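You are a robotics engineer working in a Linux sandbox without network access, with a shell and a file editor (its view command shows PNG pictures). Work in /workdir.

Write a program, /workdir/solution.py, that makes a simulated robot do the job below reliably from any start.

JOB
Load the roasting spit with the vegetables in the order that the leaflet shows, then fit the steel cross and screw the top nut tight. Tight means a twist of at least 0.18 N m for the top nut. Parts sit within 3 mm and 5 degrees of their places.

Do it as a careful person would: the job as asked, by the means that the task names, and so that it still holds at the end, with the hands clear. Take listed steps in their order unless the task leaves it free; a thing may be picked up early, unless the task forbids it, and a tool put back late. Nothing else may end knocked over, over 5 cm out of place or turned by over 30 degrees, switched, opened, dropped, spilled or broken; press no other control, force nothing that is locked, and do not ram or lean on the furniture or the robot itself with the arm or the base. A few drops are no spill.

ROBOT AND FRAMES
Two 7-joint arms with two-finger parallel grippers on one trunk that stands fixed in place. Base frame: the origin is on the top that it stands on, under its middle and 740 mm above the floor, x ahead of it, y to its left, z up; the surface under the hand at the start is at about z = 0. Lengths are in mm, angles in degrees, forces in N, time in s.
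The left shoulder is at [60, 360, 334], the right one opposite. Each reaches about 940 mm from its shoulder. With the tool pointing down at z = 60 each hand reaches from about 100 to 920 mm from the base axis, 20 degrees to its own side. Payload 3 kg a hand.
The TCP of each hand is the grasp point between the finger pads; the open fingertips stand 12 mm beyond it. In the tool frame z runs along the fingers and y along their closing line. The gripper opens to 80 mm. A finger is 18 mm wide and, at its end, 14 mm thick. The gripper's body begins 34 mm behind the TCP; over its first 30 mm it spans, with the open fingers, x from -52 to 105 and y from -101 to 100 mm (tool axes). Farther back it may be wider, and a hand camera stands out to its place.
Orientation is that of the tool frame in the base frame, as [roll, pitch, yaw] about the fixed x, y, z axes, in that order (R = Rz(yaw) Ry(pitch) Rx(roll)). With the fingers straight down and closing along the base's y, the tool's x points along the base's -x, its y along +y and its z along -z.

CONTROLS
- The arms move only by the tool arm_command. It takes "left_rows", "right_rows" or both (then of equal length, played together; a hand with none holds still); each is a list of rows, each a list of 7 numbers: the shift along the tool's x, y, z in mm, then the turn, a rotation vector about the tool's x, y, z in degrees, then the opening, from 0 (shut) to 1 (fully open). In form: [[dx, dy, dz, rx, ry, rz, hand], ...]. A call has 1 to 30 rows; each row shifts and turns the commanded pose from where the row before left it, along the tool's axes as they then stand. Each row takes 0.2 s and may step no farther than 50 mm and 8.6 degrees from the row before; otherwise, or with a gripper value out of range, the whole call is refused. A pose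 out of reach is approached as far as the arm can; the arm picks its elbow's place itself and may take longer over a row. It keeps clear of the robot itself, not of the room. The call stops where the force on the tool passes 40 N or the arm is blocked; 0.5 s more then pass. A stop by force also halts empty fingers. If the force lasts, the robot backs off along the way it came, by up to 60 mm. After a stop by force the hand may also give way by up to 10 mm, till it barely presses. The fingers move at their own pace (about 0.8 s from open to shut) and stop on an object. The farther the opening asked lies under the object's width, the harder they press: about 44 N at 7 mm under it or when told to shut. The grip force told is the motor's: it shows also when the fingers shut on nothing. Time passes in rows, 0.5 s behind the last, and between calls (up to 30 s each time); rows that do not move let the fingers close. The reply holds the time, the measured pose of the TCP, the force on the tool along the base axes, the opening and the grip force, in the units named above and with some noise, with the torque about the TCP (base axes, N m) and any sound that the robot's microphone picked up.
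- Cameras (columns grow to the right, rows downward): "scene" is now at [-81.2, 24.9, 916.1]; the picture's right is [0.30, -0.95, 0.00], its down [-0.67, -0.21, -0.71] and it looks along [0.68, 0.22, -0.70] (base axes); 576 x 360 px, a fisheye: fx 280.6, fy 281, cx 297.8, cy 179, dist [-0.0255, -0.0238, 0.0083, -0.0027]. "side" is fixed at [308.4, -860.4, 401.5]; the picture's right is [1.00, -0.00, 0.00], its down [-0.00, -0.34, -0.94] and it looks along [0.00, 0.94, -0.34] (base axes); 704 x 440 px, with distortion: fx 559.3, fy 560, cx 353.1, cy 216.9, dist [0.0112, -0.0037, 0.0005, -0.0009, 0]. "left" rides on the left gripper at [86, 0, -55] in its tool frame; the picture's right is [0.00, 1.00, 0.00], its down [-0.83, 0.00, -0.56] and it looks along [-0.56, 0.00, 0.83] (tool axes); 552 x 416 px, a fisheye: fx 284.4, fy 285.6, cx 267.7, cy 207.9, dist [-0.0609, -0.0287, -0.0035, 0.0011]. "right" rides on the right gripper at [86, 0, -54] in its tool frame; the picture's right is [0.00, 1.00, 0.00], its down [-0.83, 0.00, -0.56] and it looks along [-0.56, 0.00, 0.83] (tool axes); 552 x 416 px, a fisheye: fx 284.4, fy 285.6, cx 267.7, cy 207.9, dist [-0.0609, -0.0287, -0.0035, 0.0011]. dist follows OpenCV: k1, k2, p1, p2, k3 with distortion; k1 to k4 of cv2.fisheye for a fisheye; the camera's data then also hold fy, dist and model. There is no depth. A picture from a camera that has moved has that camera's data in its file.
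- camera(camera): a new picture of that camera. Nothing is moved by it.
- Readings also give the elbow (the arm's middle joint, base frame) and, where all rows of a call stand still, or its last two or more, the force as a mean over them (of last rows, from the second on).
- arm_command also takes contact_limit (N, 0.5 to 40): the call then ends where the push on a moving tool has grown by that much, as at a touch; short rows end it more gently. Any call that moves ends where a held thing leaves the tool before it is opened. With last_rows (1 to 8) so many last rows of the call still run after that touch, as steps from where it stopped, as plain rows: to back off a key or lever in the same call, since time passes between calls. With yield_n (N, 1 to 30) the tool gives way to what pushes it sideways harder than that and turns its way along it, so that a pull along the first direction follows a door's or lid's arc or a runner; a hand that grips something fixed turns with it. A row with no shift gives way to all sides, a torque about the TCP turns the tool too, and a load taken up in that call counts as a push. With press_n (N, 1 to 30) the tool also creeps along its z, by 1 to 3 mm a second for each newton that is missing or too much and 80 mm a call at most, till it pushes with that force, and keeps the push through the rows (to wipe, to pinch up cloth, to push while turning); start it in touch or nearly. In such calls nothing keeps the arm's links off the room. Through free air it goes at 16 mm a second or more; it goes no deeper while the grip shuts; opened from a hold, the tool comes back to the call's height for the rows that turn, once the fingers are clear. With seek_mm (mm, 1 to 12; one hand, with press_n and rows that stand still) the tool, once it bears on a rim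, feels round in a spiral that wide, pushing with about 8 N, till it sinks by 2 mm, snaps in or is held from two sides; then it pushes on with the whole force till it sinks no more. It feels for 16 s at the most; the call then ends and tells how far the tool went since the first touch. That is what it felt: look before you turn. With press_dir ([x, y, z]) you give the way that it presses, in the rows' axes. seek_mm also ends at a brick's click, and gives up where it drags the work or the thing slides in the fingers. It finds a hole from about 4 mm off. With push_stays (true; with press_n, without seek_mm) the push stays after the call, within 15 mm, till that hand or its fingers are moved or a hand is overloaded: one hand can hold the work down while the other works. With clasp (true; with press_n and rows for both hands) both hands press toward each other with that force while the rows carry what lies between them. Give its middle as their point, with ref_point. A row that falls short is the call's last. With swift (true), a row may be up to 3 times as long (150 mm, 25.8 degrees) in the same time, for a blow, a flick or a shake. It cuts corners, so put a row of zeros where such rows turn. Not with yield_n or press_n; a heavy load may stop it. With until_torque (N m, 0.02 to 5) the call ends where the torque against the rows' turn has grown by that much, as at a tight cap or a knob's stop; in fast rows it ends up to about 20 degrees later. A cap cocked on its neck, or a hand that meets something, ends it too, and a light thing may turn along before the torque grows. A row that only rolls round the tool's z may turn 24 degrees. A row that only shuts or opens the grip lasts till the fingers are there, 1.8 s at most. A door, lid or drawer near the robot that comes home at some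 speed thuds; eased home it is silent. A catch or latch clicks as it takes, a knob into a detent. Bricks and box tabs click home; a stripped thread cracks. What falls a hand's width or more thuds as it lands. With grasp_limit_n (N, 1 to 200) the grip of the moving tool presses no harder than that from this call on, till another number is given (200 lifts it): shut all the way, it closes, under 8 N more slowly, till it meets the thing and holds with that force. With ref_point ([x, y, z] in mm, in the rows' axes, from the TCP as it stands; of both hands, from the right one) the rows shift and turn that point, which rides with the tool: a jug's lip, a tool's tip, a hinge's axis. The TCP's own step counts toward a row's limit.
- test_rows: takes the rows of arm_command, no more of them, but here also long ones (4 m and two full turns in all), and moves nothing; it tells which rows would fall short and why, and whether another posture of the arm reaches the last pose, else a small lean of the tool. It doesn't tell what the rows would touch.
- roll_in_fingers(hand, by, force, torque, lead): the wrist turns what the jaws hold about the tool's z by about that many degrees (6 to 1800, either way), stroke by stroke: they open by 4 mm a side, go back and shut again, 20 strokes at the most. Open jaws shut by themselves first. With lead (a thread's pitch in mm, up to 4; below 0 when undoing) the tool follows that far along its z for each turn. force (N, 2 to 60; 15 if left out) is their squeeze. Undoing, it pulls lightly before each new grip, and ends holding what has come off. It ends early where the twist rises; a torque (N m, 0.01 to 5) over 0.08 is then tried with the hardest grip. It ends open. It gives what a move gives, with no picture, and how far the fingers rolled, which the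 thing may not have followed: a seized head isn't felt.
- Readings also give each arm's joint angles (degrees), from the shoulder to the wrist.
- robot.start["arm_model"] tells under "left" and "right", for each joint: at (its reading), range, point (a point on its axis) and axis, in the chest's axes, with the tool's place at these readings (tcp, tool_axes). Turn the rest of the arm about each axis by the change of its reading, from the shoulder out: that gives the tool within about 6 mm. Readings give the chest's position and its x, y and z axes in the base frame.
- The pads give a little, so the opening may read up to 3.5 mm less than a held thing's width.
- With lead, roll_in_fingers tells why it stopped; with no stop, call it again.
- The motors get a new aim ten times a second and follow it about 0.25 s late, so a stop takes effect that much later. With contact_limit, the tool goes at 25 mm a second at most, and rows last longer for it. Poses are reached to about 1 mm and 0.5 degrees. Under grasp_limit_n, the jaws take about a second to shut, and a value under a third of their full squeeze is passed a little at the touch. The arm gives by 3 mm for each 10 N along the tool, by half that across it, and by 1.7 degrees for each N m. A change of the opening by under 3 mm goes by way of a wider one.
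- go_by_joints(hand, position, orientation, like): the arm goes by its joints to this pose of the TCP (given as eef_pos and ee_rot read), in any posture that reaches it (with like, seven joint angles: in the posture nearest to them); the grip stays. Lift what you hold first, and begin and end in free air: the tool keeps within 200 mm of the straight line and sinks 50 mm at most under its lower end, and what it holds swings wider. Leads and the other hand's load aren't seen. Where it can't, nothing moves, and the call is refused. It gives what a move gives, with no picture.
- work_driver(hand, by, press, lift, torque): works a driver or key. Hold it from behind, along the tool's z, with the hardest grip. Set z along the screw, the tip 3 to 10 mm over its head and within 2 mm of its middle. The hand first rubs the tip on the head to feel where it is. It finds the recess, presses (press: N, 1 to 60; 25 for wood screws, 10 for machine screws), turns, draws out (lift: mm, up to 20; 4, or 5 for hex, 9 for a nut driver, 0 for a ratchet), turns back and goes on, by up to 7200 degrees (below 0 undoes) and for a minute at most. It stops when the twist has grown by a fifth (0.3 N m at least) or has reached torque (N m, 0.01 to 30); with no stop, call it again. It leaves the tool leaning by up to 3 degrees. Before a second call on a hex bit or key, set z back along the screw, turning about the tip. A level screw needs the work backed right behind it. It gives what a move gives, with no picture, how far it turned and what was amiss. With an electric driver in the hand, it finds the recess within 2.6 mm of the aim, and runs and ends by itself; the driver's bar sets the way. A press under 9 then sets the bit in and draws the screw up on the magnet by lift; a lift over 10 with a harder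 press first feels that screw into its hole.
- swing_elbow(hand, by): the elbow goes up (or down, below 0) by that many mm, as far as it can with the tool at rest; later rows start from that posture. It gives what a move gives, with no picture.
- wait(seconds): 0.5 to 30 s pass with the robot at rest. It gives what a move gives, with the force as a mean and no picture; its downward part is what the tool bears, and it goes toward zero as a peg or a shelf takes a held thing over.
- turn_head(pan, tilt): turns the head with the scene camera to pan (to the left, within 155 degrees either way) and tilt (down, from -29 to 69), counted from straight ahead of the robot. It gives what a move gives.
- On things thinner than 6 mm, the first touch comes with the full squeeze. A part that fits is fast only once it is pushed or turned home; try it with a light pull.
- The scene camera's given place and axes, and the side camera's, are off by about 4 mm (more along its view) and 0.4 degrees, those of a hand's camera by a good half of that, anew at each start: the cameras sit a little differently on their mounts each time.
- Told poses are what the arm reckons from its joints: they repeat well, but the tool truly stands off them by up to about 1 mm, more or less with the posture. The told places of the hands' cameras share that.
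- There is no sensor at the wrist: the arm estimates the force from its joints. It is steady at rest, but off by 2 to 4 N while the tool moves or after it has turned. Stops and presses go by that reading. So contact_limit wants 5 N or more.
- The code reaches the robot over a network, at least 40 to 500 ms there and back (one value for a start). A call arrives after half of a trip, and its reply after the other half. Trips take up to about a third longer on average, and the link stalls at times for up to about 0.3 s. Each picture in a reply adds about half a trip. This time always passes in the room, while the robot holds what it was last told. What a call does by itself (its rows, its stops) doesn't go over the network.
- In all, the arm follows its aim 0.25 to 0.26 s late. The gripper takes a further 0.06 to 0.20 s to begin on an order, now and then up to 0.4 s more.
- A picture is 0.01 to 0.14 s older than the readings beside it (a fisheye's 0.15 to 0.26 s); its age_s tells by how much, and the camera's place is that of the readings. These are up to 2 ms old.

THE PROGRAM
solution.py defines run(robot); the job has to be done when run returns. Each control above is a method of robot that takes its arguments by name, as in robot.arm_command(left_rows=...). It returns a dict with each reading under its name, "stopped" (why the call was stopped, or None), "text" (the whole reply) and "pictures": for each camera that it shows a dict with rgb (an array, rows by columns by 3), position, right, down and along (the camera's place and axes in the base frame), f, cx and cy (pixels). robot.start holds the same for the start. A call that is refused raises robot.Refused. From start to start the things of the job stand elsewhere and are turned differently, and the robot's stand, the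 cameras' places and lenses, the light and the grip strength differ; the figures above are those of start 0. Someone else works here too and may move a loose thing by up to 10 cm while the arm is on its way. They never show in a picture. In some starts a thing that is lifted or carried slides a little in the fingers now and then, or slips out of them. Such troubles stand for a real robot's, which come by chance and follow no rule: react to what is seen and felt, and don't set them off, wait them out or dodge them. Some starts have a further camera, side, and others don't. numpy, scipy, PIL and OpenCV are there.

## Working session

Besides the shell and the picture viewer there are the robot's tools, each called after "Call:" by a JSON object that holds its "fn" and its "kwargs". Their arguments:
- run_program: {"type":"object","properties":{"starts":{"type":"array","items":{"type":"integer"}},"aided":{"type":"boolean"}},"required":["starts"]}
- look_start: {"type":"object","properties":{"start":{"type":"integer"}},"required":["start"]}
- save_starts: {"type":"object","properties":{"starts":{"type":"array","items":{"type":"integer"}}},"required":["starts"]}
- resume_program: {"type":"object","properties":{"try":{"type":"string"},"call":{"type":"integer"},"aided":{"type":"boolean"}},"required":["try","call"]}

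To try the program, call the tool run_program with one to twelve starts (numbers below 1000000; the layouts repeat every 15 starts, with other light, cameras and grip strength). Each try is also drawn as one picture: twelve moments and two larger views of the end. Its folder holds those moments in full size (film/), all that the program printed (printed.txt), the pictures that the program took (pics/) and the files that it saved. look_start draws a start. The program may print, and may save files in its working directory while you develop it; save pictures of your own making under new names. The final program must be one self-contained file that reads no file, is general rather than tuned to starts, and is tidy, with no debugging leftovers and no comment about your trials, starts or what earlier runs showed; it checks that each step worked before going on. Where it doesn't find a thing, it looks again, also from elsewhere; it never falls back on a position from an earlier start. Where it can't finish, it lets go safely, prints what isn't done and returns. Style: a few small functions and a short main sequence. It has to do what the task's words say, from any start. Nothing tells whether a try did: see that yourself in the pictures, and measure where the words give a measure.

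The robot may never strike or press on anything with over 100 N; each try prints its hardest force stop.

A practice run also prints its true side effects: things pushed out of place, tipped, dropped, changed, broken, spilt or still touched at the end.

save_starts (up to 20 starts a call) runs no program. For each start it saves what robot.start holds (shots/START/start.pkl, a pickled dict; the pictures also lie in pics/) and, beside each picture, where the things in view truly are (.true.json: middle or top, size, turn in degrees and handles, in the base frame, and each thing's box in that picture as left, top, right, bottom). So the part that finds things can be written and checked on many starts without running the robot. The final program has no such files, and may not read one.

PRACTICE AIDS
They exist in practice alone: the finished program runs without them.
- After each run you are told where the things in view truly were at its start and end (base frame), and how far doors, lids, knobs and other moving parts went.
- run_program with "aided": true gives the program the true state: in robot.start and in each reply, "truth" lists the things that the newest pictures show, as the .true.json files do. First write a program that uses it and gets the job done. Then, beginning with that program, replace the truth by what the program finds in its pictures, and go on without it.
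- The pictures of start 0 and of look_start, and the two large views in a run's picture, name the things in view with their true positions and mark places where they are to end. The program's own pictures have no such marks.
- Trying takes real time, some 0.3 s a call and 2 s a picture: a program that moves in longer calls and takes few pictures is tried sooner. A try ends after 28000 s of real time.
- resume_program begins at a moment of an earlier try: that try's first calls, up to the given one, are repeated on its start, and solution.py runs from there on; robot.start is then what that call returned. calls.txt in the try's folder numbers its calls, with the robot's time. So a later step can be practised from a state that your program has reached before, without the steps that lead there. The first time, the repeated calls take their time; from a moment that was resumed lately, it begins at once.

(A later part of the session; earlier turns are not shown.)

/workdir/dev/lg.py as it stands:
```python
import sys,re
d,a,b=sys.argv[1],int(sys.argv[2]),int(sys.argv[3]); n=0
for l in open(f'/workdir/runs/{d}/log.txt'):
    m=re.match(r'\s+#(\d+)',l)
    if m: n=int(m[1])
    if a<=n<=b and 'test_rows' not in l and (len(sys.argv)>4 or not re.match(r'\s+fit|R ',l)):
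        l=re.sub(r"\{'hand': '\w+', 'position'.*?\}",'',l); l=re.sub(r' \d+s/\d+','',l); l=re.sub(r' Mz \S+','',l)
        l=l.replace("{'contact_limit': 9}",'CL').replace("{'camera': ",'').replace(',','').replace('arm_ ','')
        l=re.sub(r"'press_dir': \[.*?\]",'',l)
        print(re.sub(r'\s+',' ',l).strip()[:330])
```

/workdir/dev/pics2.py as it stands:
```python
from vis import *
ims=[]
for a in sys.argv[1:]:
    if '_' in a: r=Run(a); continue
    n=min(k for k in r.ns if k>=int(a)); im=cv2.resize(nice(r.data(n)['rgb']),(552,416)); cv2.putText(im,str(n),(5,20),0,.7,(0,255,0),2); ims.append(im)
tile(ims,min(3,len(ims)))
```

Call:
{"fn": "run_program", "kwargs": {"starts": [0,1,3,4,5,6,7,8,9,10,11,12], "aided": true}}

```text
start 0: the program ran to its end; ended at 418 s after 260 calls; force stops 0; side effects: none; picture: runs/015_start0/film.png
truly, at the start (base frame, mm): spit pan middle [282.0, -10.0, 88.0], turned -91.0 degrees; post sleeve middle [427.0, -395.0, 101.0], turned -88.0 degrees; skewer middle [423.0, -229.0, 81.0], turned -88.0 degrees; new potato middle [190.0, 220.0, 27.0], turned -108.0 degrees; carrot chunk middle [259.0, 194.0, 22.0], turned -108.0 degrees; red onion middle [329.0, 168.0, 25.0], turned -108.0 degrees; skewer middle [424.0, -269.0, 81.0], turned -88.0 degrees; red onion middle [347.0, 242.0, 25.0], turned -28.0 degrees; carrot chunk middle [278.0, 268.0, 22.0], turned -28.0 degrees; new potato middle [208.0, 294.0, 27.0], turned -28.0 degrees; skewer middle [425.0, -309.0, 81.0], turned -88.0 degrees; new potato middle [238.0, 365.0, 27.0], turned 52.0 degrees; carrot chunk middle [307.0, 338.0, 22.0], turned 52.0 degrees; red onion middle [376.0, 312.0, 25.0], turned 52.0 degrees; skewer middle [427.0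, -349.0, 81.0], turned -88.0 degrees; red onion middle [395.0, 386.0, 25.0], turned 132.0 degrees
truly, at the end (base frame, mm): spit pan middle [282.0, -10.0, 88.0], turned -91.0 degrees; post sleeve middle [283.0, -11.0, 79.0], turned 45.0 degrees; skewer middle [323.0, 30.0, 87.0], turned -118.0 degrees; new potato middle [190.0, 220.0, 27.0], turned -108.0 degrees; carrot chunk middle [259.0, 194.0, 22.0], turned -108.0 degrees; red onion middle [329.0, 168.0, 25.0], turned -108.0 degrees; skewer middle [242.0, 31.0, 87.0], turned -61.0 degrees; red onion middle [347.0, 242.0, 25.0], turned -28.0 degrees; carrot chunk middle [278.0, 268.0, 22.0], turned -28.0 degrees; new potato middle [208.0, 294.0, 27.0], turned -28.0 degrees; skewer middle [242.0, -52.0, 87.0], turned -76.0 degrees; new potato middle [238.0, 365.0, 27.0], turned 52.0 degrees; carrot chunk middle [307.0, 338.0, 22.0], turned 52.0 degrees; red onion middle [376.0, 312.0, 25.0], turned 52.0 degrees; skewer middle [322.0, -52.0, 87.0], turned -1.0 degrees; red onion middle [395.0, 386.0, 25.0], turned 132.0 degrees
sleeve: it slipped out of the fingers
skewer: it slipped out of the fingers
skewer: it slipped out of the fingers
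Done: the spit is loaded and its nut is tight.

start 1: the program ran to its end; ended at 361 s after 224 calls; force stops 0; side effects: none; picture: runs/015_start1/film.png
truly, at the start (base frame, mm): spit pan middle [271.0, -25.0, 88.0], turned -99.0 degrees; post sleeve middle [389.0, -399.0, 101.0], turned -97.0 degrees; skewer middle [410.0, -235.0, 81.0], turned -97.0 degrees; new potato middle [177.0, 232.0, 27.0], turned -114.0 degrees; carrot chunk middle [244.0, 200.0, 22.0], turned -114.0 degrees; red onion middle [311.0, 168.0, 25.0], turned -114.0 degrees; skewer middle [405.0, -275.0, 81.0], turned -97.0 degrees; red onion middle [335.0, 240.0, 25.0], turned -34.0 degrees; carrot chunk middle [269.0, 272.0, 22.0], turned -34.0 degrees; new potato middle [202.0, 304.0, 27.0], turned -34.0 degrees; skewer middle [401.0, -314.0, 81.0], turned -97.0 degrees; new potato middle [238.0, 372.0, 27.0], turned 46.0 degrees; carrot chunk middle [305.0, 339.0, 22.0], turned 46.0 degrees; red onion middle [371.0, 307.0, 25.0], turned 46.0 degrees; skewer middle [396.0, -354.0, 81.0], turned -97.0 degrees; red onion middle [396.0, 379.0, 25.0], turned 126.0 degrees
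truly, at the end (base frame, mm): spit pan middle [271.0, -24.0, 88.0], turned -99.0 degrees; post sleeve middle [272.0, -25.0, 79.0], turned -69.0 degrees; skewer middle [318.0, 9.0, 87.0], turned -69.0 degrees; new potato middle [177.0, 232.0, 27.0], turned -114.0 degrees; carrot chunk middle [244.0, 200.0, 22.0], turned -114.0 degrees; red onion middle [311.0, 168.0, 25.0], turned -114.0 degrees; skewer middle [237.0, 23.0, 87.0], turned -39.0 degrees; red onion middle [335.0, 240.0, 25.0], turned -34.0 degrees; carrot chunk middle [269.0, 272.0, 22.0], turned -34.0 degrees; new potato middle [202.0, 304.0, 27.0], turned -34.0 degrees; skewer middle [224.0, -58.0, 87.0], turned -56.0 degrees; new potato middle [238.0, 372.0, 27.0], turned 46.0 degrees; carrot chunk middle [305.0, 339.0, 22.0], turned 46.0 degrees; red onion middle [371.0, 307.0, 25.0], turned 46.0 degrees; skewer middle [305.0, -72.0, 87.0], turned -9.0 degrees; red onion middle [396.0, 379.0, 25.0], turned 126.0 degrees
skewer: it slipped out of the fingers
skewer: it slipped out of the fingers
Done: the spit is loaded and its nut is tight.

start 3: the program ran to its end; ended at 222 s after 123 calls; force stops 0; side effects: none; picture: runs/015_start3/film.png
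truly, at the start (base frame, mm): spit pan middle [287.0, -13.0, 88.0], turned -81.0 degrees; post sleeve middle [413.0, -355.0, 101.0], turned -81.0 degrees; skewer middle [390.0, -191.0, 81.0], turned -81.0 degrees; new potato middle [242.0, 223.0, 27.0], turned -102.0 degrees; carrot chunk middle [314.0, 205.0, 22.0], turned -102.0 degrees; red onion middle [386.0, 188.0, 25.0], turned -102.0 degrees; skewer middle [396.0, -231.0, 81.0], turned -81.0 degrees; red onion middle [395.0, 263.0, 25.0], turned -22.0 degrees; carrot chunk middle [323.0, 281.0, 22.0], turned -22.0 degrees; new potato middle [251.0, 299.0, 27.0], turned -22.0 degrees; skewer middle [402.0, -270.0, 81.0], turned -81.0 degrees; new potato middle [273.0, 372.0, 27.0], turned 58.0 degrees; carrot chunk middle [345.0, 354.0, 22.0], turned 58.0 degrees; red onion middle [416.0, 336.0, 25.0], turned 58.0 degrees; skewer middle [408.0, -310.0, 81.0], turned -81.0 degrees; red onion middle [426.0, 412.0, 25.0], turned 138.0 degrees
truly, at the end (base frame, mm): spit pan middle [287.0, -13.0, 88.0], turned -81.0 degrees; post sleeve middle [412.0, -355.0, 101.0], turned -82.0 degrees; skewer middle [389.0, -191.0, 81.0], turned -81.0 degrees; new potato middle [242.0, 223.0, 27.0], turned -102.0 degrees; carrot chunk middle [314.0, 205.0, 22.0], turned -102.0 degrees; red onion middle [386.0, 188.0, 25.0], turned -102.0 degrees; skewer middle [395.0, -231.0, 81.0], turned -81.0 degrees; red onion middle [395.0, 263.0, 25.0], turned -22.0 degrees; carrot chunk middle [323.0, 281.0, 22.0], turned -22.0 degrees; new potato middle [251.0, 299.0, 27.0], turned -22.0 degrees; skewer middle [401.0, -271.0, 81.0], turned -81.0 degrees; new potato middle [273.0, 372.0, 27.0], turned 58.0 degrees; carrot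 chunk middle [345.0, 354.0, 22.0], turned 58.0 degrees; red onion middle [416.0, 336.0, 25.0], turned 58.0 degrees; skewer middle [408.0, -310.0, 81.0], turned -81.0 degrees; red onion middle [426.0, 412.0, 25.0], turned 138.0 degrees
sleeve: it slipped out of the fingers
Stopped: no sleeve is to be seen. Not fitted: sleeve, skewer, skewer, skewer, skewer

start 4: the program ran to its end; ended at 332 s after 189 calls; force stops 1, the hardest at 40 N; side effects: none; picture: runs/015_start4/film.png
truly, at the start (base frame, mm): spit pan middle [261.0, -20.0, 88.0], turned -83.0 degrees; post sleeve middle [425.0, -258.0, 101.0], turned -91.0 degrees; skewer middle [428.0, -93.0, 81.0], turned -91.0 degrees; new potato middle [259.0, 167.0, 27.0], turned -85.0 degrees; carrot chunk middle [333.0, 170.0, 22.0], turned -85.0 degrees; red onion middle [407.0, 174.0, 25.0], turned -85.0 degrees; skewer middle [428.0, -133.0, 81.0], turned -91.0 degrees; red onion middle [395.0, 249.0, 25.0], turned -5.0 degrees; carrot chunk middle [321.0, 246.0, 22.0], turned -5.0 degrees; new potato middle [247.0, 243.0, 27.0], turned -5.0 degrees; skewer middle [427.0, -173.0, 81.0], turned -91.0 degrees; new potato middle [247.0, 319.0, 27.0], turned 75.0 degrees; carrot chunk middle [321.0, 322.0, 22.0], turned 75.0 degrees; red onion middle [395.0, 325.0, 25.0], turned 75.0 degrees; skewer middle [427.0, -213.0, 81.0], turned -91.0 degrees; red onion middle [383.0, 400.0, 25.0], turned 155.0 degrees
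truly, at the end (base frame, mm): spit pan middle [261.0, -20.0, 88.0], turned -83.0 degrees; post sleeve middle [306.0, -14.0, 28.0], turned 41.0 degrees; skewer middle [428.0, -93.0, 81.0], turned -91.0 degrees; new potato middle [259.0, 167.0, 27.0], turned -85.0 degrees; carrot chunk middle [333.0, 170.0, 22.0], turned -85.0 degrees; red onion middle [407.0, 174.0, 25.0], turned -85.0 degrees; skewer middle [427.0, -133.0, 81.0], turned -91.0 degrees; red onion middle [395.0, 249.0, 25.0], turned -5.0 degrees; carrot chunk middle [321.0, 246.0, 22.0], turned -5.0 degrees; new potato middle [247.0, 243.0, 27.0], turned -5.0 degrees; skewer middle [427.0, -173.0, 81.0], turned -91.0 degrees; new potato middle [247.0, 319.0, 27.0], turned 75.0 degrees; carrot chunk middle [321.0, 322.0, 22.0], turned 75.0 degrees; red onion middle [395.0, 325.0, 25.0], turned 75.0 degrees; skewer middle [427.0, -213.0, 81.0], turned -91.0 degrees; red onion middle [383.0, 400.0, 25.0], turned 155.0 degrees
sleeve: it slipped out of the fingers
sleeve: the right arm stopped short
Stopped: no sleeve is to be seen. Not fitted: sleeve, skewer, skewer, skewer, skewer

start 5: the program ran to its end; ended at 907 s after 432 calls; force stops 0; side effects: none; picture: runs/015_start5/film.png
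truly, at the start (base frame, mm): spit pan middle [349.0, -20.0, 88.0], turned -100.0 degrees; post sleeve middle [439.0, -380.0, 101.0], turned -87.0 degrees; skewer middle [432.0, -215.0, 81.0], turned -87.0 degrees; new potato middle [293.0, 169.0, 27.0], turned -90.0 degrees; carrot chunk middle [367.0, 167.0, 22.0], turned -90.0 degrees; red onion middle [441.0, 164.0, 25.0], turned -90.0 degrees; skewer middle [434.0, -255.0, 81.0], turned -87.0 degrees; red onion middle [434.0, 240.0, 25.0], turned -10.0 degrees; carrot chunk middle [360.0, 243.0, 22.0], turned -10.0 degrees; new potato middle [286.0, 245.0, 27.0], turned -10.0 degrees; skewer middle [436.0, -295.0, 81.0], turned -87.0 degrees; new potato middle [291.0, 321.0, 27.0], turned 70.0 degrees; carrot chunk middle [365.0, 319.0, 22.0], turned 70.0 degrees; red onion middle [439.0, 316.0, 25.0], turned 70.0 degrees; skewer middle [438.0, -334.0, 81.0], turned -87.0 degrees; red onion middle [433.0, 392.0, 25.0], turned 150.0 degrees
truly, at the end (base frame, mm): spit pan middle [349.0, -20.0, 88.0], turned -100.0 degrees; post sleeve middle [446.0, -241.0, 101.0], turned -86.0 degrees; skewer middle [432.0, -215.0, 81.0], turned -87.0 degrees; new potato middle [293.0, 169.0, 27.0], turned -90.0 degrees; carrot chunk middle [367.0, 167.0, 22.0], turned -90.0 degrees; red onion middle [441.0, 164.0, 25.0], turned -90.0 degrees; skewer middle [434.0, -255.0, 81.0], turned -87.0 degrees; red onion middle [434.0, 240.0, 25.0], turned -10.0 degrees; carrot chunk middle [360.0, 243.0, 22.0], turned -10.0 degrees; new potato middle [286.0, 245.0, 27.0], turned -10.0 degrees; skewer middle [436.0, -296.0, 81.0], turned -87.0 degrees; new potato middle [291.0, 321.0, 27.0], turned 70.0 degrees; carrot chunk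 middle [365.0, 319.0, 22.0], turned 70.0 degrees; red onion middle [439.0, 316.0, 25.0], turned 70.0 degrees; skewer middle [438.0, -334.0, 81.0], turned -87.0 degrees; red onion middle [433.0, 392.0, 25.0], turned 150.0 degrees
sleeve: it slipped out of the fingers
sleeve: things are not where they were seen before
sleeve: things are not where they were seen before
sleeve: things are not where they were seen before
sleeve: things are not where they were seen before
sleeve: things are not where they were seen before
Stopped: no sleeve is to be seen. Not fitted: sleeve, skewer, skewer, skewer, skewer

start 6: the program ran to its end; ended at 715 s after 380 calls; force stops 2, the hardest at 40 N; side effects: none; picture: runs/015_start6/film.png
truly, at the start (base frame, mm): spit pan middle [322.0, -35.0, 88.0], turned -87.0 degrees; post sleeve middle [392.0, -352.0, 101.0], turned -104.0 degrees; skewer middle [433.0, -192.0, 81.0], turned -104.0 degrees; new potato middle [181.0, 216.0, 27.0], turned -115.0 degrees; carrot chunk middle [247.0, 182.0, 22.0], turned -115.0 degrees; red onion middle [313.0, 147.0, 25.0], turned -115.0 degrees; skewer middle [423.0, -231.0, 81.0], turned -104.0 degrees; red onion middle [340.0, 218.0, 25.0], turned -35.0 degrees; carrot chunk middle [274.0, 253.0, 22.0], turned -35.0 degrees; new potato middle [209.0, 287.0, 27.0], turned -35.0 degrees; skewer middle [414.0, -270.0, 81.0], turned -104.0 degrees; new potato middle [247.0, 353.0, 27.0], turned 45.0 degrees; carrot chunk middle [312.0, 319.0, 22.0], turned 45.0 degrees; red onion middle [378.0, 284.0, 25.0], turned 45.0 degrees; skewer middle [404.0, -309.0, 81.0], turned -104.0 degrees; red onion middle [405.0, 356.0, 25.0], turned 125.0 degrees
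truly, at the end (base frame, mm): spit pan middle [322.0, -35.0, 88.0], turned -87.0 degrees; post sleeve middle [322.0, -35.0, 79.0], turned -64.0 degrees; skewer middle [362.0, 10.0, 87.0], turned -131.0 degrees; new potato middle [181.0, 216.0, 27.0], turned -115.0 degrees; carrot chunk middle [247.0, 182.0, 22.0], turned -115.0 degrees; red onion middle [313.0, 147.0, 25.0], turned -115.0 degrees; skewer middle [280.0, 3.0, 87.0], turned -70.0 degrees; red onion middle [340.0, 218.0, 25.0], turned -35.0 degrees; carrot chunk middle [274.0, 253.0, 22.0], turned -35.0 degrees; new potato middle [209.0, 287.0, 27.0], turned -35.0 degrees; skewer middle [284.0, -79.0, 87.0], turned -88.0 degrees; new potato middle [247.0, 353.0, 27.0], turned 45.0 degrees; carrot chunk middle [312.0, 319.0, 22.0], turned 45.0 degrees; red onion middle [378.0, 284.0, 25.0], turned 45.0 degrees; skewer middle [386.0, -106.0, 29.0], turned 6.0 degrees; red onion middle [405.0, 356.0, 25.0], turned 125.0 degrees
sleeve: it slipped out of the fingers
skewer: it slipped out of the fingers
skewer: it slipped out of the fingers
skewer: things are not where they were seen before
skewer: things are not where they were seen before
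skewer: things are not where they were seen before
skewer: things are not where they were seen before
skewer: things are not where they were seen before
skewer: the right arm stopped short
Stopped: no skewer is to be seen. Not fitted: skewer

start 7: the program ran to its end; ended at 581 s after 285 calls; force stops 0; side effects: none; picture: runs/015_start7/film.png
truly, at the start (base frame, mm): spit pan middle [318.0, 265.0, 88.0], turned -92.0 degrees; post sleeve middle [431.0, -64.0, 101.0], turned -88.0 degrees; skewer middle [426.0, 102.0, 81.0], turned -88.0 degrees; new potato middle [229.0, 459.0, 27.0], turned -72.0 degrees; carrot chunk middle [300.0, 478.0, 22.0], turned -72.0 degrees; red onion middle [371.0, 498.0, 25.0], turned -72.0 degrees; skewer middle [428.0, 62.0, 81.0], turned -88.0 degrees; red onion middle [343.0, 568.0, 25.0], turned 8.0 degrees; carrot chunk middle [271.0, 549.0, 22.0], turned 8.0 degrees; new potato middle [200.0, 529.0, 27.0], turned 8.0 degrees; skewer middle [429.0, 22.0, 81.0], turned -88.0 degrees; new potato middle [183.0, 603.0, 27.0], turned 88.0 degrees; carrot chunk middle [254.0, 623.0, 22.0], turned 88.0 degrees; red onion middle [326.0, 642.0, 25.0], turned 88.0 degrees; skewer middle [431.0, -18.0, 81.0], turned -88.0 degrees; red onion middle [297.0, 713.0, 25.0], turned 168.0 degrees
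truly, at the end (base frame, mm): spit pan middle [318.0, 265.0, 88.0], turned -92.0 degrees; post sleeve middle [318.0, 265.0, 79.0], turned -63.0 degrees; skewer middle [355.0, 197.0, 26.0], turned -134.0 degrees; new potato middle [229.0, 459.0, 27.0], turned -72.0 degrees; carrot chunk middle [300.0, 478.0, 22.0], turned -72.0 degrees; red onion middle [371.0, 498.0, 25.0], turned -72.0 degrees; skewer middle [275.0, 226.0, 87.0], turned -93.0 degrees; red onion middle [343.0, 568.0, 25.0], turned 8.0 degrees; carrot chunk middle [271.0, 549.0, 22.0], turned 8.0 degrees; new potato middle [200.0, 529.0, 27.0], turned 8.0 degrees; skewer middle [279.0, 309.0, 87.0], turned -93.0 degrees; new potato middle [183.0, 603.0, 27.0], turned 88.0 degrees; carrot chunk middle [254.0, 623.0, 22.0], turned 88.0 degrees; red onion middle [326.0, 642.0, 25.0], turned 88.0 degrees; skewer middle [361.0, 304.0, 87.0], turned -108.0 degrees; red onion middle [297.0, 713.0, 25.0], turned 168.0 degrees
skewer: it slipped out of the fingers
skewer: it slipped out of the fingers
Stopped: no skewer is to be seen. Not fitted: skewer

start 8: the program ran to its end; ended at 814 s after 402 calls; force stops 0; side effects: none; picture: runs/015_start8/film.png
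truly, at the start (base frame, mm): spit pan middle [278.0, 269.0, 88.0], turned -83.0 degrees; post sleeve middle [389.0, -53.0, 101.0], turned -106.0 degrees; skewer middle [437.0, 106.0, 81.0], turned -106.0 degrees; new potato middle [185.0, 478.0, 27.0], turned -89.0 degrees; carrot chunk middle [259.0, 476.0, 22.0], turned -89.0 degrees; red onion middle [333.0, 474.0, 25.0], turned -89.0 degrees; skewer middle [426.0, 67.0, 81.0], turned -106.0 degrees; red onion middle [326.0, 550.0, 25.0], turned -9.0 degrees; carrot chunk middle [252.0, 552.0, 22.0], turned -9.0 degrees; new potato middle [177.0, 554.0, 27.0], turned -9.0 degrees; skewer middle [415.0, 29.0, 81.0], turned -106.0 degrees; new potato middle [182.0, 630.0, 27.0], turned 71.0 degrees; carrot chunk middle [256.0, 628.0, 22.0], turned 71.0 degrees; red onion middle [330.0, 626.0, 25.0], turned 71.0 degrees; skewer middle [404.0, -9.0, 81.0], turned -106.0 degrees; red onion middle [323.0, 702.0, 25.0], turned 151.0 degrees
truly, at the end (base frame, mm): spit pan middle [343.0, 303.0, 88.0], turned -85.0 degrees; post sleeve middle [389.0, -52.0, 101.0], turned -106.0 degrees; skewer middle [437.0, 106.0, 81.0], turned -106.0 degrees; new potato middle [185.0, 478.0, 27.0], turned -89.0 degrees; carrot chunk middle [259.0, 476.0, 22.0], turned -89.0 degrees; red onion middle [333.0, 474.0, 25.0], turned -89.0 degrees; skewer middle [426.0, 67.0, 81.0], turned -106.0 degrees; red onion middle [326.0, 550.0, 25.0], turned -9.0 degrees; carrot chunk middle [252.0, 552.0, 22.0], turned -9.0 degrees; new potato middle [177.0, 554.0, 27.0], turned -9.0 degrees; skewer middle [415.0, 29.0, 81.0], turned -106.0 degrees; new potato middle [182.0, 630.0, 27.0], turned 71.0 degrees; carrot chunk middle [256.0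, 628.0, 22.0], turned 71.0 degrees; red onion middle [330.0, 626.0, 25.0], turned 71.0 degrees; skewer middle [404.0, -10.0, 81.0], turned -106.0 degrees; red onion middle [323.0, 702.0, 25.0], turned 151.0 degrees
sleeve: it slipped out of the fingers
sleeve: things are not where they were seen before
sleeve: the fingers missed it
sleeve: things are not where they were seen before
sleeve: things are not where they were seen before
Stopped: no sleeve is to be seen. Not fitted: sleeve, skewer, skewer, skewer, skewer

start 9: the program ran to its end; ended at 351 s after 227 calls; force stops 0; side effects: none; picture: runs/015_start9/film.png
truly, at the start (base frame, mm): spit pan middle [270.0, 177.0, 88.0], turned -81.0 degrees; post sleeve middle [395.0, -168.0, 101.0], turned -94.0 degrees; skewer middle [407.0, -3.0, 81.0], turned -94.0 degrees; new potato middle [205.0, 362.0, 27.0], turned -86.0 degrees; carrot chunk middle [279.0, 365.0, 22.0], turned -86.0 degrees; red onion middle [353.0, 368.0, 25.0], turned -86.0 degrees; skewer middle [405.0, -43.0, 81.0], turned -94.0 degrees; red onion middle [341.0, 443.0, 25.0], turned -6.0 degrees; carrot chunk middle [267.0, 440.0, 22.0], turned -6.0 degrees; new potato middle [193.0, 438.0, 27.0], turned -6.0 degrees; skewer middle [402.0, -83.0, 81.0], turned -94.0 degrees; new potato middle [193.0, 514.0, 27.0], turned 74.0 degrees; carrot chunk middle [267.0, 517.0, 22.0], turned 74.0 degrees; red onion middle [341.0, 519.0, 25.0], turned 74.0 degrees; skewer middle [399.0, -123.0, 81.0], turned -94.0 degrees; red onion middle [329.0, 595.0, 25.0], turned 154.0 degrees
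truly, at the end (base frame, mm): spit pan middle [270.0, 177.0, 88.0], turned -81.0 degrees; post sleeve middle [270.0, 178.0, 79.0], turned -66.0 degrees; skewer middle [316.0, 143.0, 87.0], turned -37.0 degrees; new potato middle [205.0, 362.0, 27.0], turned -86.0 degrees; carrot chunk middle [279.0, 365.0, 22.0], turned -86.0 degrees; red onion middle [353.0, 368.0, 25.0], turned -86.0 degrees; skewer middle [223.0, 212.0, 87.0], turned -38.0 degrees; red onion middle [341.0, 443.0, 25.0], turned -6.0 degrees; carrot chunk middle [267.0, 440.0, 22.0], turned -6.0 degrees; new potato middle [193.0, 438.0, 27.0], turned -6.0 degrees; skewer middle [305.0, 224.0, 87.0], turned -52.0 degrees; new potato middle [193.0, 514.0, 27.0], turned 74.0 degrees; carrot chunk middle [267.0, 517.0, 22.0], turned 74.0 degrees; red onion middle [341.0, 519.0, 25.0], turned 74.0 degrees; skewer middle [235.0, 131.0, 87.0], turned -18.0 degrees; red onion middle [329.0, 595.0, 25.0], turned 154.0 degrees
skewer: it slipped out of the fingers
skewer: it slipped out of the fingers
skewer: things are not where they were seen before
Done: the spit is loaded and its nut is tight.

start 10: the program ran to its end; ended at 693 s after 345 calls; force stops 0; side effects: none; picture: runs/015_start10/film.png
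truly, at the start (base frame, mm): spit pan middle [299.0, -22.0, 88.0], turned -105.0 degrees; post sleeve middle [394.0, -362.0, 101.0], turned -97.0 degrees; skewer middle [415.0, -198.0, 81.0], turned -97.0 degrees; new potato middle [266.0, 193.0, 27.0], turned -80.0 degrees; carrot chunk middle [339.0, 203.0, 22.0], turned -80.0 degrees; red onion middle [413.0, 213.0, 25.0], turned -80.0 degrees; skewer middle [410.0, -237.0, 81.0], turned -97.0 degrees; red onion middle [394.0, 287.0, 25.0], turned 0.0 degrees; carrot chunk middle [320.0, 277.0, 22.0], turned 0.0 degrees; new potato middle [247.0, 267.0, 27.0], turned 0.0 degrees; skewer middle [405.0, -277.0, 81.0], turned -97.0 degrees; new potato middle [239.0, 343.0, 27.0], turned 80.0 degrees; carrot chunk middle [313.0, 353.0, 22.0], turned 80.0 degrees; red onion middle [386.0, 363.0, 25.0], turned 80.0 degrees; skewer middle [401.0, -317.0, 81.0], turned -97.0 degrees; red onion middle [367.0, 437.0, 25.0], turned 160.0 degrees
truly, at the end (base frame, mm): spit pan middle [299.0, -22.0, 88.0], turned -105.0 degrees; post sleeve middle [300.0, -22.0, 79.0], turned -75.0 degrees; skewer middle [351.0, 5.0, 87.0], turned -76.0 degrees; new potato middle [266.0, 193.0, 27.0], turned -80.0 degrees; carrot chunk middle [339.0, 203.0, 22.0], turned -80.0 degrees; red onion middle [413.0, 213.0, 25.0], turned -80.0 degrees; skewer middle [272.0, 28.0, 87.0], turned -45.0 degrees; red onion middle [394.0, 287.0, 25.0], turned 0.0 degrees; carrot chunk middle [320.0, 277.0, 22.0], turned 0.0 degrees; new potato middle [247.0, 267.0, 27.0], turned 0.0 degrees; skewer middle [249.0, -51.0, 87.0], turned -106.0 degrees; new potato middle [239.0, 343.0, 27.0], turned 80.0 degrees; carrot chunk middle [313.0,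 353.0, 22.0], turned 80.0 degrees; red onion middle [386.0, 363.0, 25.0], turned 80.0 degrees; skewer middle [328.0, -71.0, 87.0], turned 28.0 degrees; red onion middle [367.0, 437.0, 25.0], turned 160.0 degrees
skewer: it slipped out of the fingers
skewer: it slipped out of the fingers
skewer: things are not where they were seen before
skewer: things are not where they were seen before
skewer: things are not where they were seen before
skewer: things are not where they were seen before
Done: the spit is loaded and its nut is tight.

start 11: the program ran to its end; ended at 246 s after 136 calls; force stops 0; side effects: none; picture: runs/015_start11/film.png
truly, at the start (base frame, mm): spit pan middle [320.0, -4.0, 88.0], turned -88.0 degrees; post sleeve middle [430.0, -340.0, 101.0], turned -87.0 degrees; skewer middle [422.0, -175.0, 81.0], turned -87.0 degrees; new potato middle [263.0, 180.0, 27.0], turned -79.0 degrees; carrot chunk middle [336.0, 191.0, 22.0], turned -79.0 degrees; red onion middle [410.0, 202.0, 25.0], turned -79.0 degrees; skewer middle [425.0, -215.0, 81.0], turned -87.0 degrees; red onion middle [390.0, 275.0, 25.0], turned 1.0 degrees; carrot chunk middle [317.0, 265.0, 22.0], turned 1.0 degrees; new potato middle [243.0, 254.0, 27.0], turned 1.0 degrees; skewer middle [427.0, -255.0, 81.0], turned -87.0 degrees; new potato middle [235.0, 330.0, 27.0], turned 81.0 degrees; carrot chunk middle [308.0, 341.0, 22.0], turned 81.0 degrees; red onion middle [382.0, 351.0, 25.0], turned 81.0 degrees; skewer middle [429.0, -295.0, 81.0], turned -87.0 degrees; red onion middle [362.0, 425.0, 25.0], turned 161.0 degrees
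truly, at the end (base frame, mm): spit pan middle [368.0, 45.0, 88.0], turned -84.0 degrees; post sleeve middle [430.0, -340.0, 101.0], turned -86.0 degrees; skewer middle [422.0, -175.0, 81.0], turned -87.0 degrees; new potato middle [263.0, 180.0, 27.0], turned -79.0 degrees; carrot chunk middle [336.0, 191.0, 22.0], turned -79.0 degrees; red onion middle [410.0, 202.0, 25.0], turned -79.0 degrees; skewer middle [425.0, -215.0, 81.0], turned -87.0 degrees; red onion middle [390.0, 275.0, 25.0], turned 1.0 degrees; carrot chunk middle [317.0, 265.0, 22.0], turned 1.0 degrees; new potato middle [243.0, 254.0, 27.0], turned 1.0 degrees; skewer middle [427.0, -255.0, 81.0], turned -87.0 degrees; new potato middle [235.0, 330.0, 27.0], turned 81.0 degrees; carrot chunk middle [308.0, 341.0, 22.0], turned 81.0 degrees; red onion middle [382.0, 351.0, 25.0], turned 81.0 degrees; skewer middle [429.0, -295.0, 81.0], turned -87.0 degrees; red onion middle [362.0, 425.0, 25.0], turned 161.0 degrees
sleeve: it slipped out of the fingers
Stopped: no sleeve is within reach. Not fitted: sleeve, skewer, skewer, skewer, skewer

start 12: the program ran to its end; ended at 1140 s after 581 calls; force stops 0; side effects: none; picture: runs/015_start12/film.png
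truly, at the start (base frame, mm): spit pan middle [313.0, 89.0, 88.0], turned -99.0 degrees; post sleeve middle [420.0, -246.0, 101.0], turned -100.0 degrees; skewer middle [450.0, -83.0, 81.0], turned -100.0 degrees; new potato middle [241.0, 283.0, 27.0], turned -83.0 degrees; carrot chunk middle [315.0, 289.0, 22.0], turned -83.0 degrees; red onion middle [389.0, 295.0, 25.0], turned -83.0 degrees; skewer middle [443.0, -123.0, 81.0], turned -100.0 degrees; red onion middle [374.0, 369.0, 25.0], turned -3.0 degrees; carrot chunk middle [300.0, 364.0, 22.0], turned -3.0 degrees; new potato middle [226.0, 358.0, 27.0], turned -3.0 degrees; skewer middle [436.0, -162.0, 81.0], turned -100.0 degrees; new potato middle [223.0, 434.0, 27.0], turned 77.0 degrees; carrot chunk middle [297.0, 440.0, 22.0], turned 77.0 degrees; red onion middle [370.0, 446.0, 25.0], turned 77.0 degrees; skewer middle [430.0, -201.0, 81.0], turned -100.0 degrees; red onion middle [355.0, 520.0, 25.0], turned 157.0 degrees
truly, at the end (base frame, mm): spit pan middle [313.0, 89.0, 88.0], turned -99.0 degrees; post sleeve middle [355.0, 24.0, 79.0], turned -75.0 degrees; skewer middle [450.0, -83.0, 81.0], turned -100.0 degrees; new potato middle [241.0, 283.0, 27.0], turned -83.0 degrees; carrot chunk middle [315.0, 289.0, 22.0], turned -83.0 degrees; red onion middle [389.0, 295.0, 25.0], turned -83.0 degrees; skewer middle [443.0, -123.0, 81.0], turned -100.0 degrees; red onion middle [374.0, 369.0, 25.0], turned -3.0 degrees; carrot chunk middle [300.0, 364.0, 22.0], turned -3.0 degrees; new potato middle [226.0, 358.0, 27.0], turned -3.0 degrees; skewer middle [436.0, -162.0, 81.0], turned -100.0 degrees; new potato middle [223.0, 434.0, 27.0], turned 77.0 degrees; carrot chunk middle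 [297.0, 440.0, 22.0], turned 77.0 degrees; red onion middle [370.0, 446.0, 25.0], turned 77.0 degrees; skewer middle [429.0, -201.0, 81.0], turned -100.0 degrees; red onion middle [355.0, 520.0, 25.0], turned 157.0 degrees
sleeve: it slipped out of the fingers
sleeve: things are not where they were seen before
sleeve: things are not where they were seen before
sleeve: things are not where they were seen before
sleeve: things are not where they were seen before
sleeve: things are not where they were seen before
sleeve: things are not where they were seen before
sleeve: things are not where they were seen before
sleeve: things are not where they were seen before
sleeve: things are not where they were seen before
sleeve: things are not where they were seen before
sleeve: things are not where they were seen before
sleeve: things are not where they were seen before
sleeve: things are not where they were seen before
sleeve: things are not where they were seen before
sleeve: things are not where they were seen before
Stopped: no sleeve is within reach. Not fitted: sleeve, skewer, skewer, skewer, skewer
```

```bash
cd /workdir; for s in 3 11; do echo == $s; n=$(grep -B1 INJECT runs/015_start$s/log.txt | grep -o "#[0-9]*" | head -1 | tr -d '#'); python dev/lg.py 015_start$s $n $((n+22)) all | grep -v "fit [^s]" | cut -c1-130 | head -24; done; grep -h "stopped in\|leant" runs/015_start[46]/log.txt | grep -v contact_limit | cut -c1-420
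```

```text
== 3
#63 r [412.6 -356.9 286.1] [179.9 -0.1 128.4] F [-0.1 -1.6 -1.0] w 17.6 27.9 q [5 -32 -4 157 -3 55 54]
INJECT 0 [ 412.9 -356.4 286.1 -51.5 -0. -0. ]
#64 r [412.7 -356.7 286.0] [179.9 -0.1 128.5] F [-0.1 -2.0 0.0] w 25.6 0.1 q [5 -32 -4 157 -3 55 54] heard: thud
#65 r [412.7 -356.7 286.0] [179.9 -0.1 128.5] F [0.2 -2.4 -0.7] w 0.0 22.1 q [5 -32 -4 157 -3 55 54]
PRINT sleeve: it slipped out of the fingers
#66 r [412.7 -356.7 286.0] [179.9 -0.1 128.5] F [0.5 -2.4 -0.3] w 18.0 0.1 q [5 -32 -4 157 -3 55 54]
#68 r [467.8 -355.6 335.4] [-180.0 -19.9 -179.7] F [-0.6 0.9 0.9] w 18.0 0.1 q [15 -12 -14 129 -2 83 3]
#69 go_b r [467.8 -355.6 335.3] [-180.0 -19.9 -179.8] F [-0.5 0.4 0.0] w 18.0 0.1 q [2 -12 -2 129 0 83 1]
#70 camera 'right'}
R sleeve 1 [ 412.2 -307.6 43. 10. 0. 90. ] 0.29
R sleeve 1 [ 521. -128.7 9. -25. 0. 90. ] 0.27
R sleeve 1 [ 216.3 -269.9 9. -7.5 0. 90. ] 0.26
R sleeve 1 [ 402.9 -224.5 43. 2.5 0. 90. ] 0.22
fit sleeve 1 [ 656.1 -324.9 67.5 0. 0. 0. ] 0.37 True
fit sleeve 1 [ 540.3 -137.6 67.5 0. 0. 0. ] 0.38 True
fit sleeve 1 [ 660.2 -295.7 67.5 -0. 0. 0. ] 0.31 True
fit skewer 1 [ 391.1 -192.5 80.9 -81.7 -1.8 -1.5] 0.75 True
fit skewer 1 [ 397.5 -231.5 81. -81.7 -0.8 -0.9] 0.61 True
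fit skewer 1 [ 403.4 -270.4 81. -81.7 -2. -0.7] 0.56 True
fit skewer 1 [ 414.4 -357.3 81. -81.7 -0.7 -0.7] 0.36 True
fit skewer 1 [ 407.7 -310.1 80.9 -81.7 -2.5 -1.8] 0.67 True
fit skewer 1 [ 397.3 -245. 80.9 -81.7 2.3 -1.5] 0.48 True
#72 r [451.4 -317.4 335.0] [-180.0 -20.1 -134.9] F [-0.3 1.9 -0.3] w 18.0 0.1 q [9 -17 2 134 -11 80 -30]
#73 camera 'right'}
== 11
#78 r [429.8 -340.1 311.9] [179.8 -0.1 -116.4] F [1.0 0.0 -2.2] w 17.6 30.9 q [10 -30 -7 152 -4 59 -57]
INJECT 0 [ 430.2 -339.9 311.7 63.4 -0. 0. ]
#79 r [429.9 -340.0 311.8] [179.8 -0.1 -116.4] F [0.9 0.0 -1.9] w 25.6 0.0 q [10 -30 -7 152 -4 59 -57] heard: thud
#80 r [429.9 -340.0 311.8] [179.8 -0.1 -116.4] F [0.9 -0.2 -1.8] w 0.0 24.5 q [10 -30 -7 152 -4 59 -57]
PRINT sleeve: it slipped out of the fingers
#81 r [429.8 -340.0 311.8] [179.8 -0.1 -116.4] F [1.0 -0.2 -1.6] w 17.9 0.0 q [10 -30 -7 152 -4 59 -57]
#83 r [484.9 -339.9 334.8] [179.9 -20.0 -179.7] F [-1.6 1.5 -1.7] w 17.9 0.0 q [0 -9 2 126 1 83 2]
#84 camera 'right'}
R sleeve 1 [ 433.9 -291.3 43. 5. 0. 90. ] 0.29
R sleeve 1 [ 429.3 -217.8 43. -10. 0. 90. ] 0.25
R sleeve 1 [ 238.3 -171.9 9. -10. 0. 90. ] 0.25
R sleeve 1 [ 670.6 -252.7 9. -80. 0. 90. ] 0.18
fit sleeve 1 [ 677.5 -374.8 67.5 0. 0. 0. ] 0.33 True
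fit sleeve 1 [ 517.1 -104.5 67.5 -0. 0. 0. ] 0.31 True
fit skewer 1 [ 422.5 -175. 80.9 -86.7 -2.5 -1.5] 0.74 True
fit skewer 1 [ 425.5 -214. 81. -86.7 -1.5 -0.5] 0.64 True
fit skewer 1 [ 428.5 -294.1 80.9 -86.7 -2.7 -1.4] 0.67 True
fit skewer 1 [ 426.9 -254.3 80.9 -86.7 -2. -1.3] 0.62 True
fit skewer 1 [ 432.6 -341.6 81. -86.7 -0.4 -0.6] 0.44 True
fit skewer 1 [ 424.5 -227.2 80.9 -86.7 -3. -0.6] 0.43 True
#86 r [468.4 -301.0 335.4] [-179.6 -20.2 -135.2] F [0.9 -0.8 -1.4] w 17.9 0.1 q [7 -13 6 131 -10 80 -29]
#87 camera 'right'}
R sleeve 1 [ 430.5 -243.5 43. -5. 0. 90. ] 0.3
R sleeve 1 [ 226.1 -231.1 9. 52.5 0. 90. ] 0.25
   #82 133s/206 arm_ r  [286.8, -35.2, 163.8] [179.8, 15.0, -124.6] F [1.6, -2.4, 0.2] Mz 0.2 w 14.6 0.0 q [60, -10, -5, 166, -3, 9, 1] stops so far: 1, the hardest at 40 N stopped in row 4 (right hand): the force on the tool passed its limit at 40 N (the readings are from after the stop); the commanded pose is now the measured one
   #315 560s/1026 arm_ r  [567.9, -138.1, 163.9] [-179.2, 16.2, -156.5] F [-1.2, -0.7, 0.4] Mz 0.0 w 24.0 0.1 q [31, 12, -7, 138, 2, 14, 0] stops so far: 2, the hardest at 40 N stopped in row 4 (right hand): the force on the tool passed its limit at 40 N (the readings are from after the stop); the commanded pose is now the measured one
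```

```bash
cd /workdir/dev; for s in 4 5 6 7 8 12; do echo $s $(grep -B1 INJECT ../runs/015_start$s/log.txt | grep -o "#[0-9]*\|INJECT.*" | tr -s ' '); done; python pics2.py 015_start3 70 015_start11 84 015_start4 72 015_start5 72 015_start12 72 015_start8 72
```

```text
4 #66 INJECT 0 [331.4 -80.5 326. 70.5 -0. 0. ]
5 #67 INJECT 0 [ 445.9 -241.6 324.4 63.6 0.1 -0. ]
6 #70 INJECT 0 [ 398.3 -220.8 325.9 59.6 -0. 0. ] #196 INJECT 2 [ 421.4 -229.1 271.4 45.8 0. 0. ] #265 INJECT 4 [ 401.8 -193.4 329.9 77. 0.1 0.1]
7 #122 INJECT 2 [428. 23.8 315.2 77.6 0. -0. ] #200 INJECT 4 [391.2 169.6 329.4 -44.8 0. 0. ]
8 #86 INJECT 0 [392.1 -52.3 268.9 73.7 0. 0. ]
12 #66 INJECT 0 [356.1 25.2 326.4 74.9 -0.1 0. ]
```

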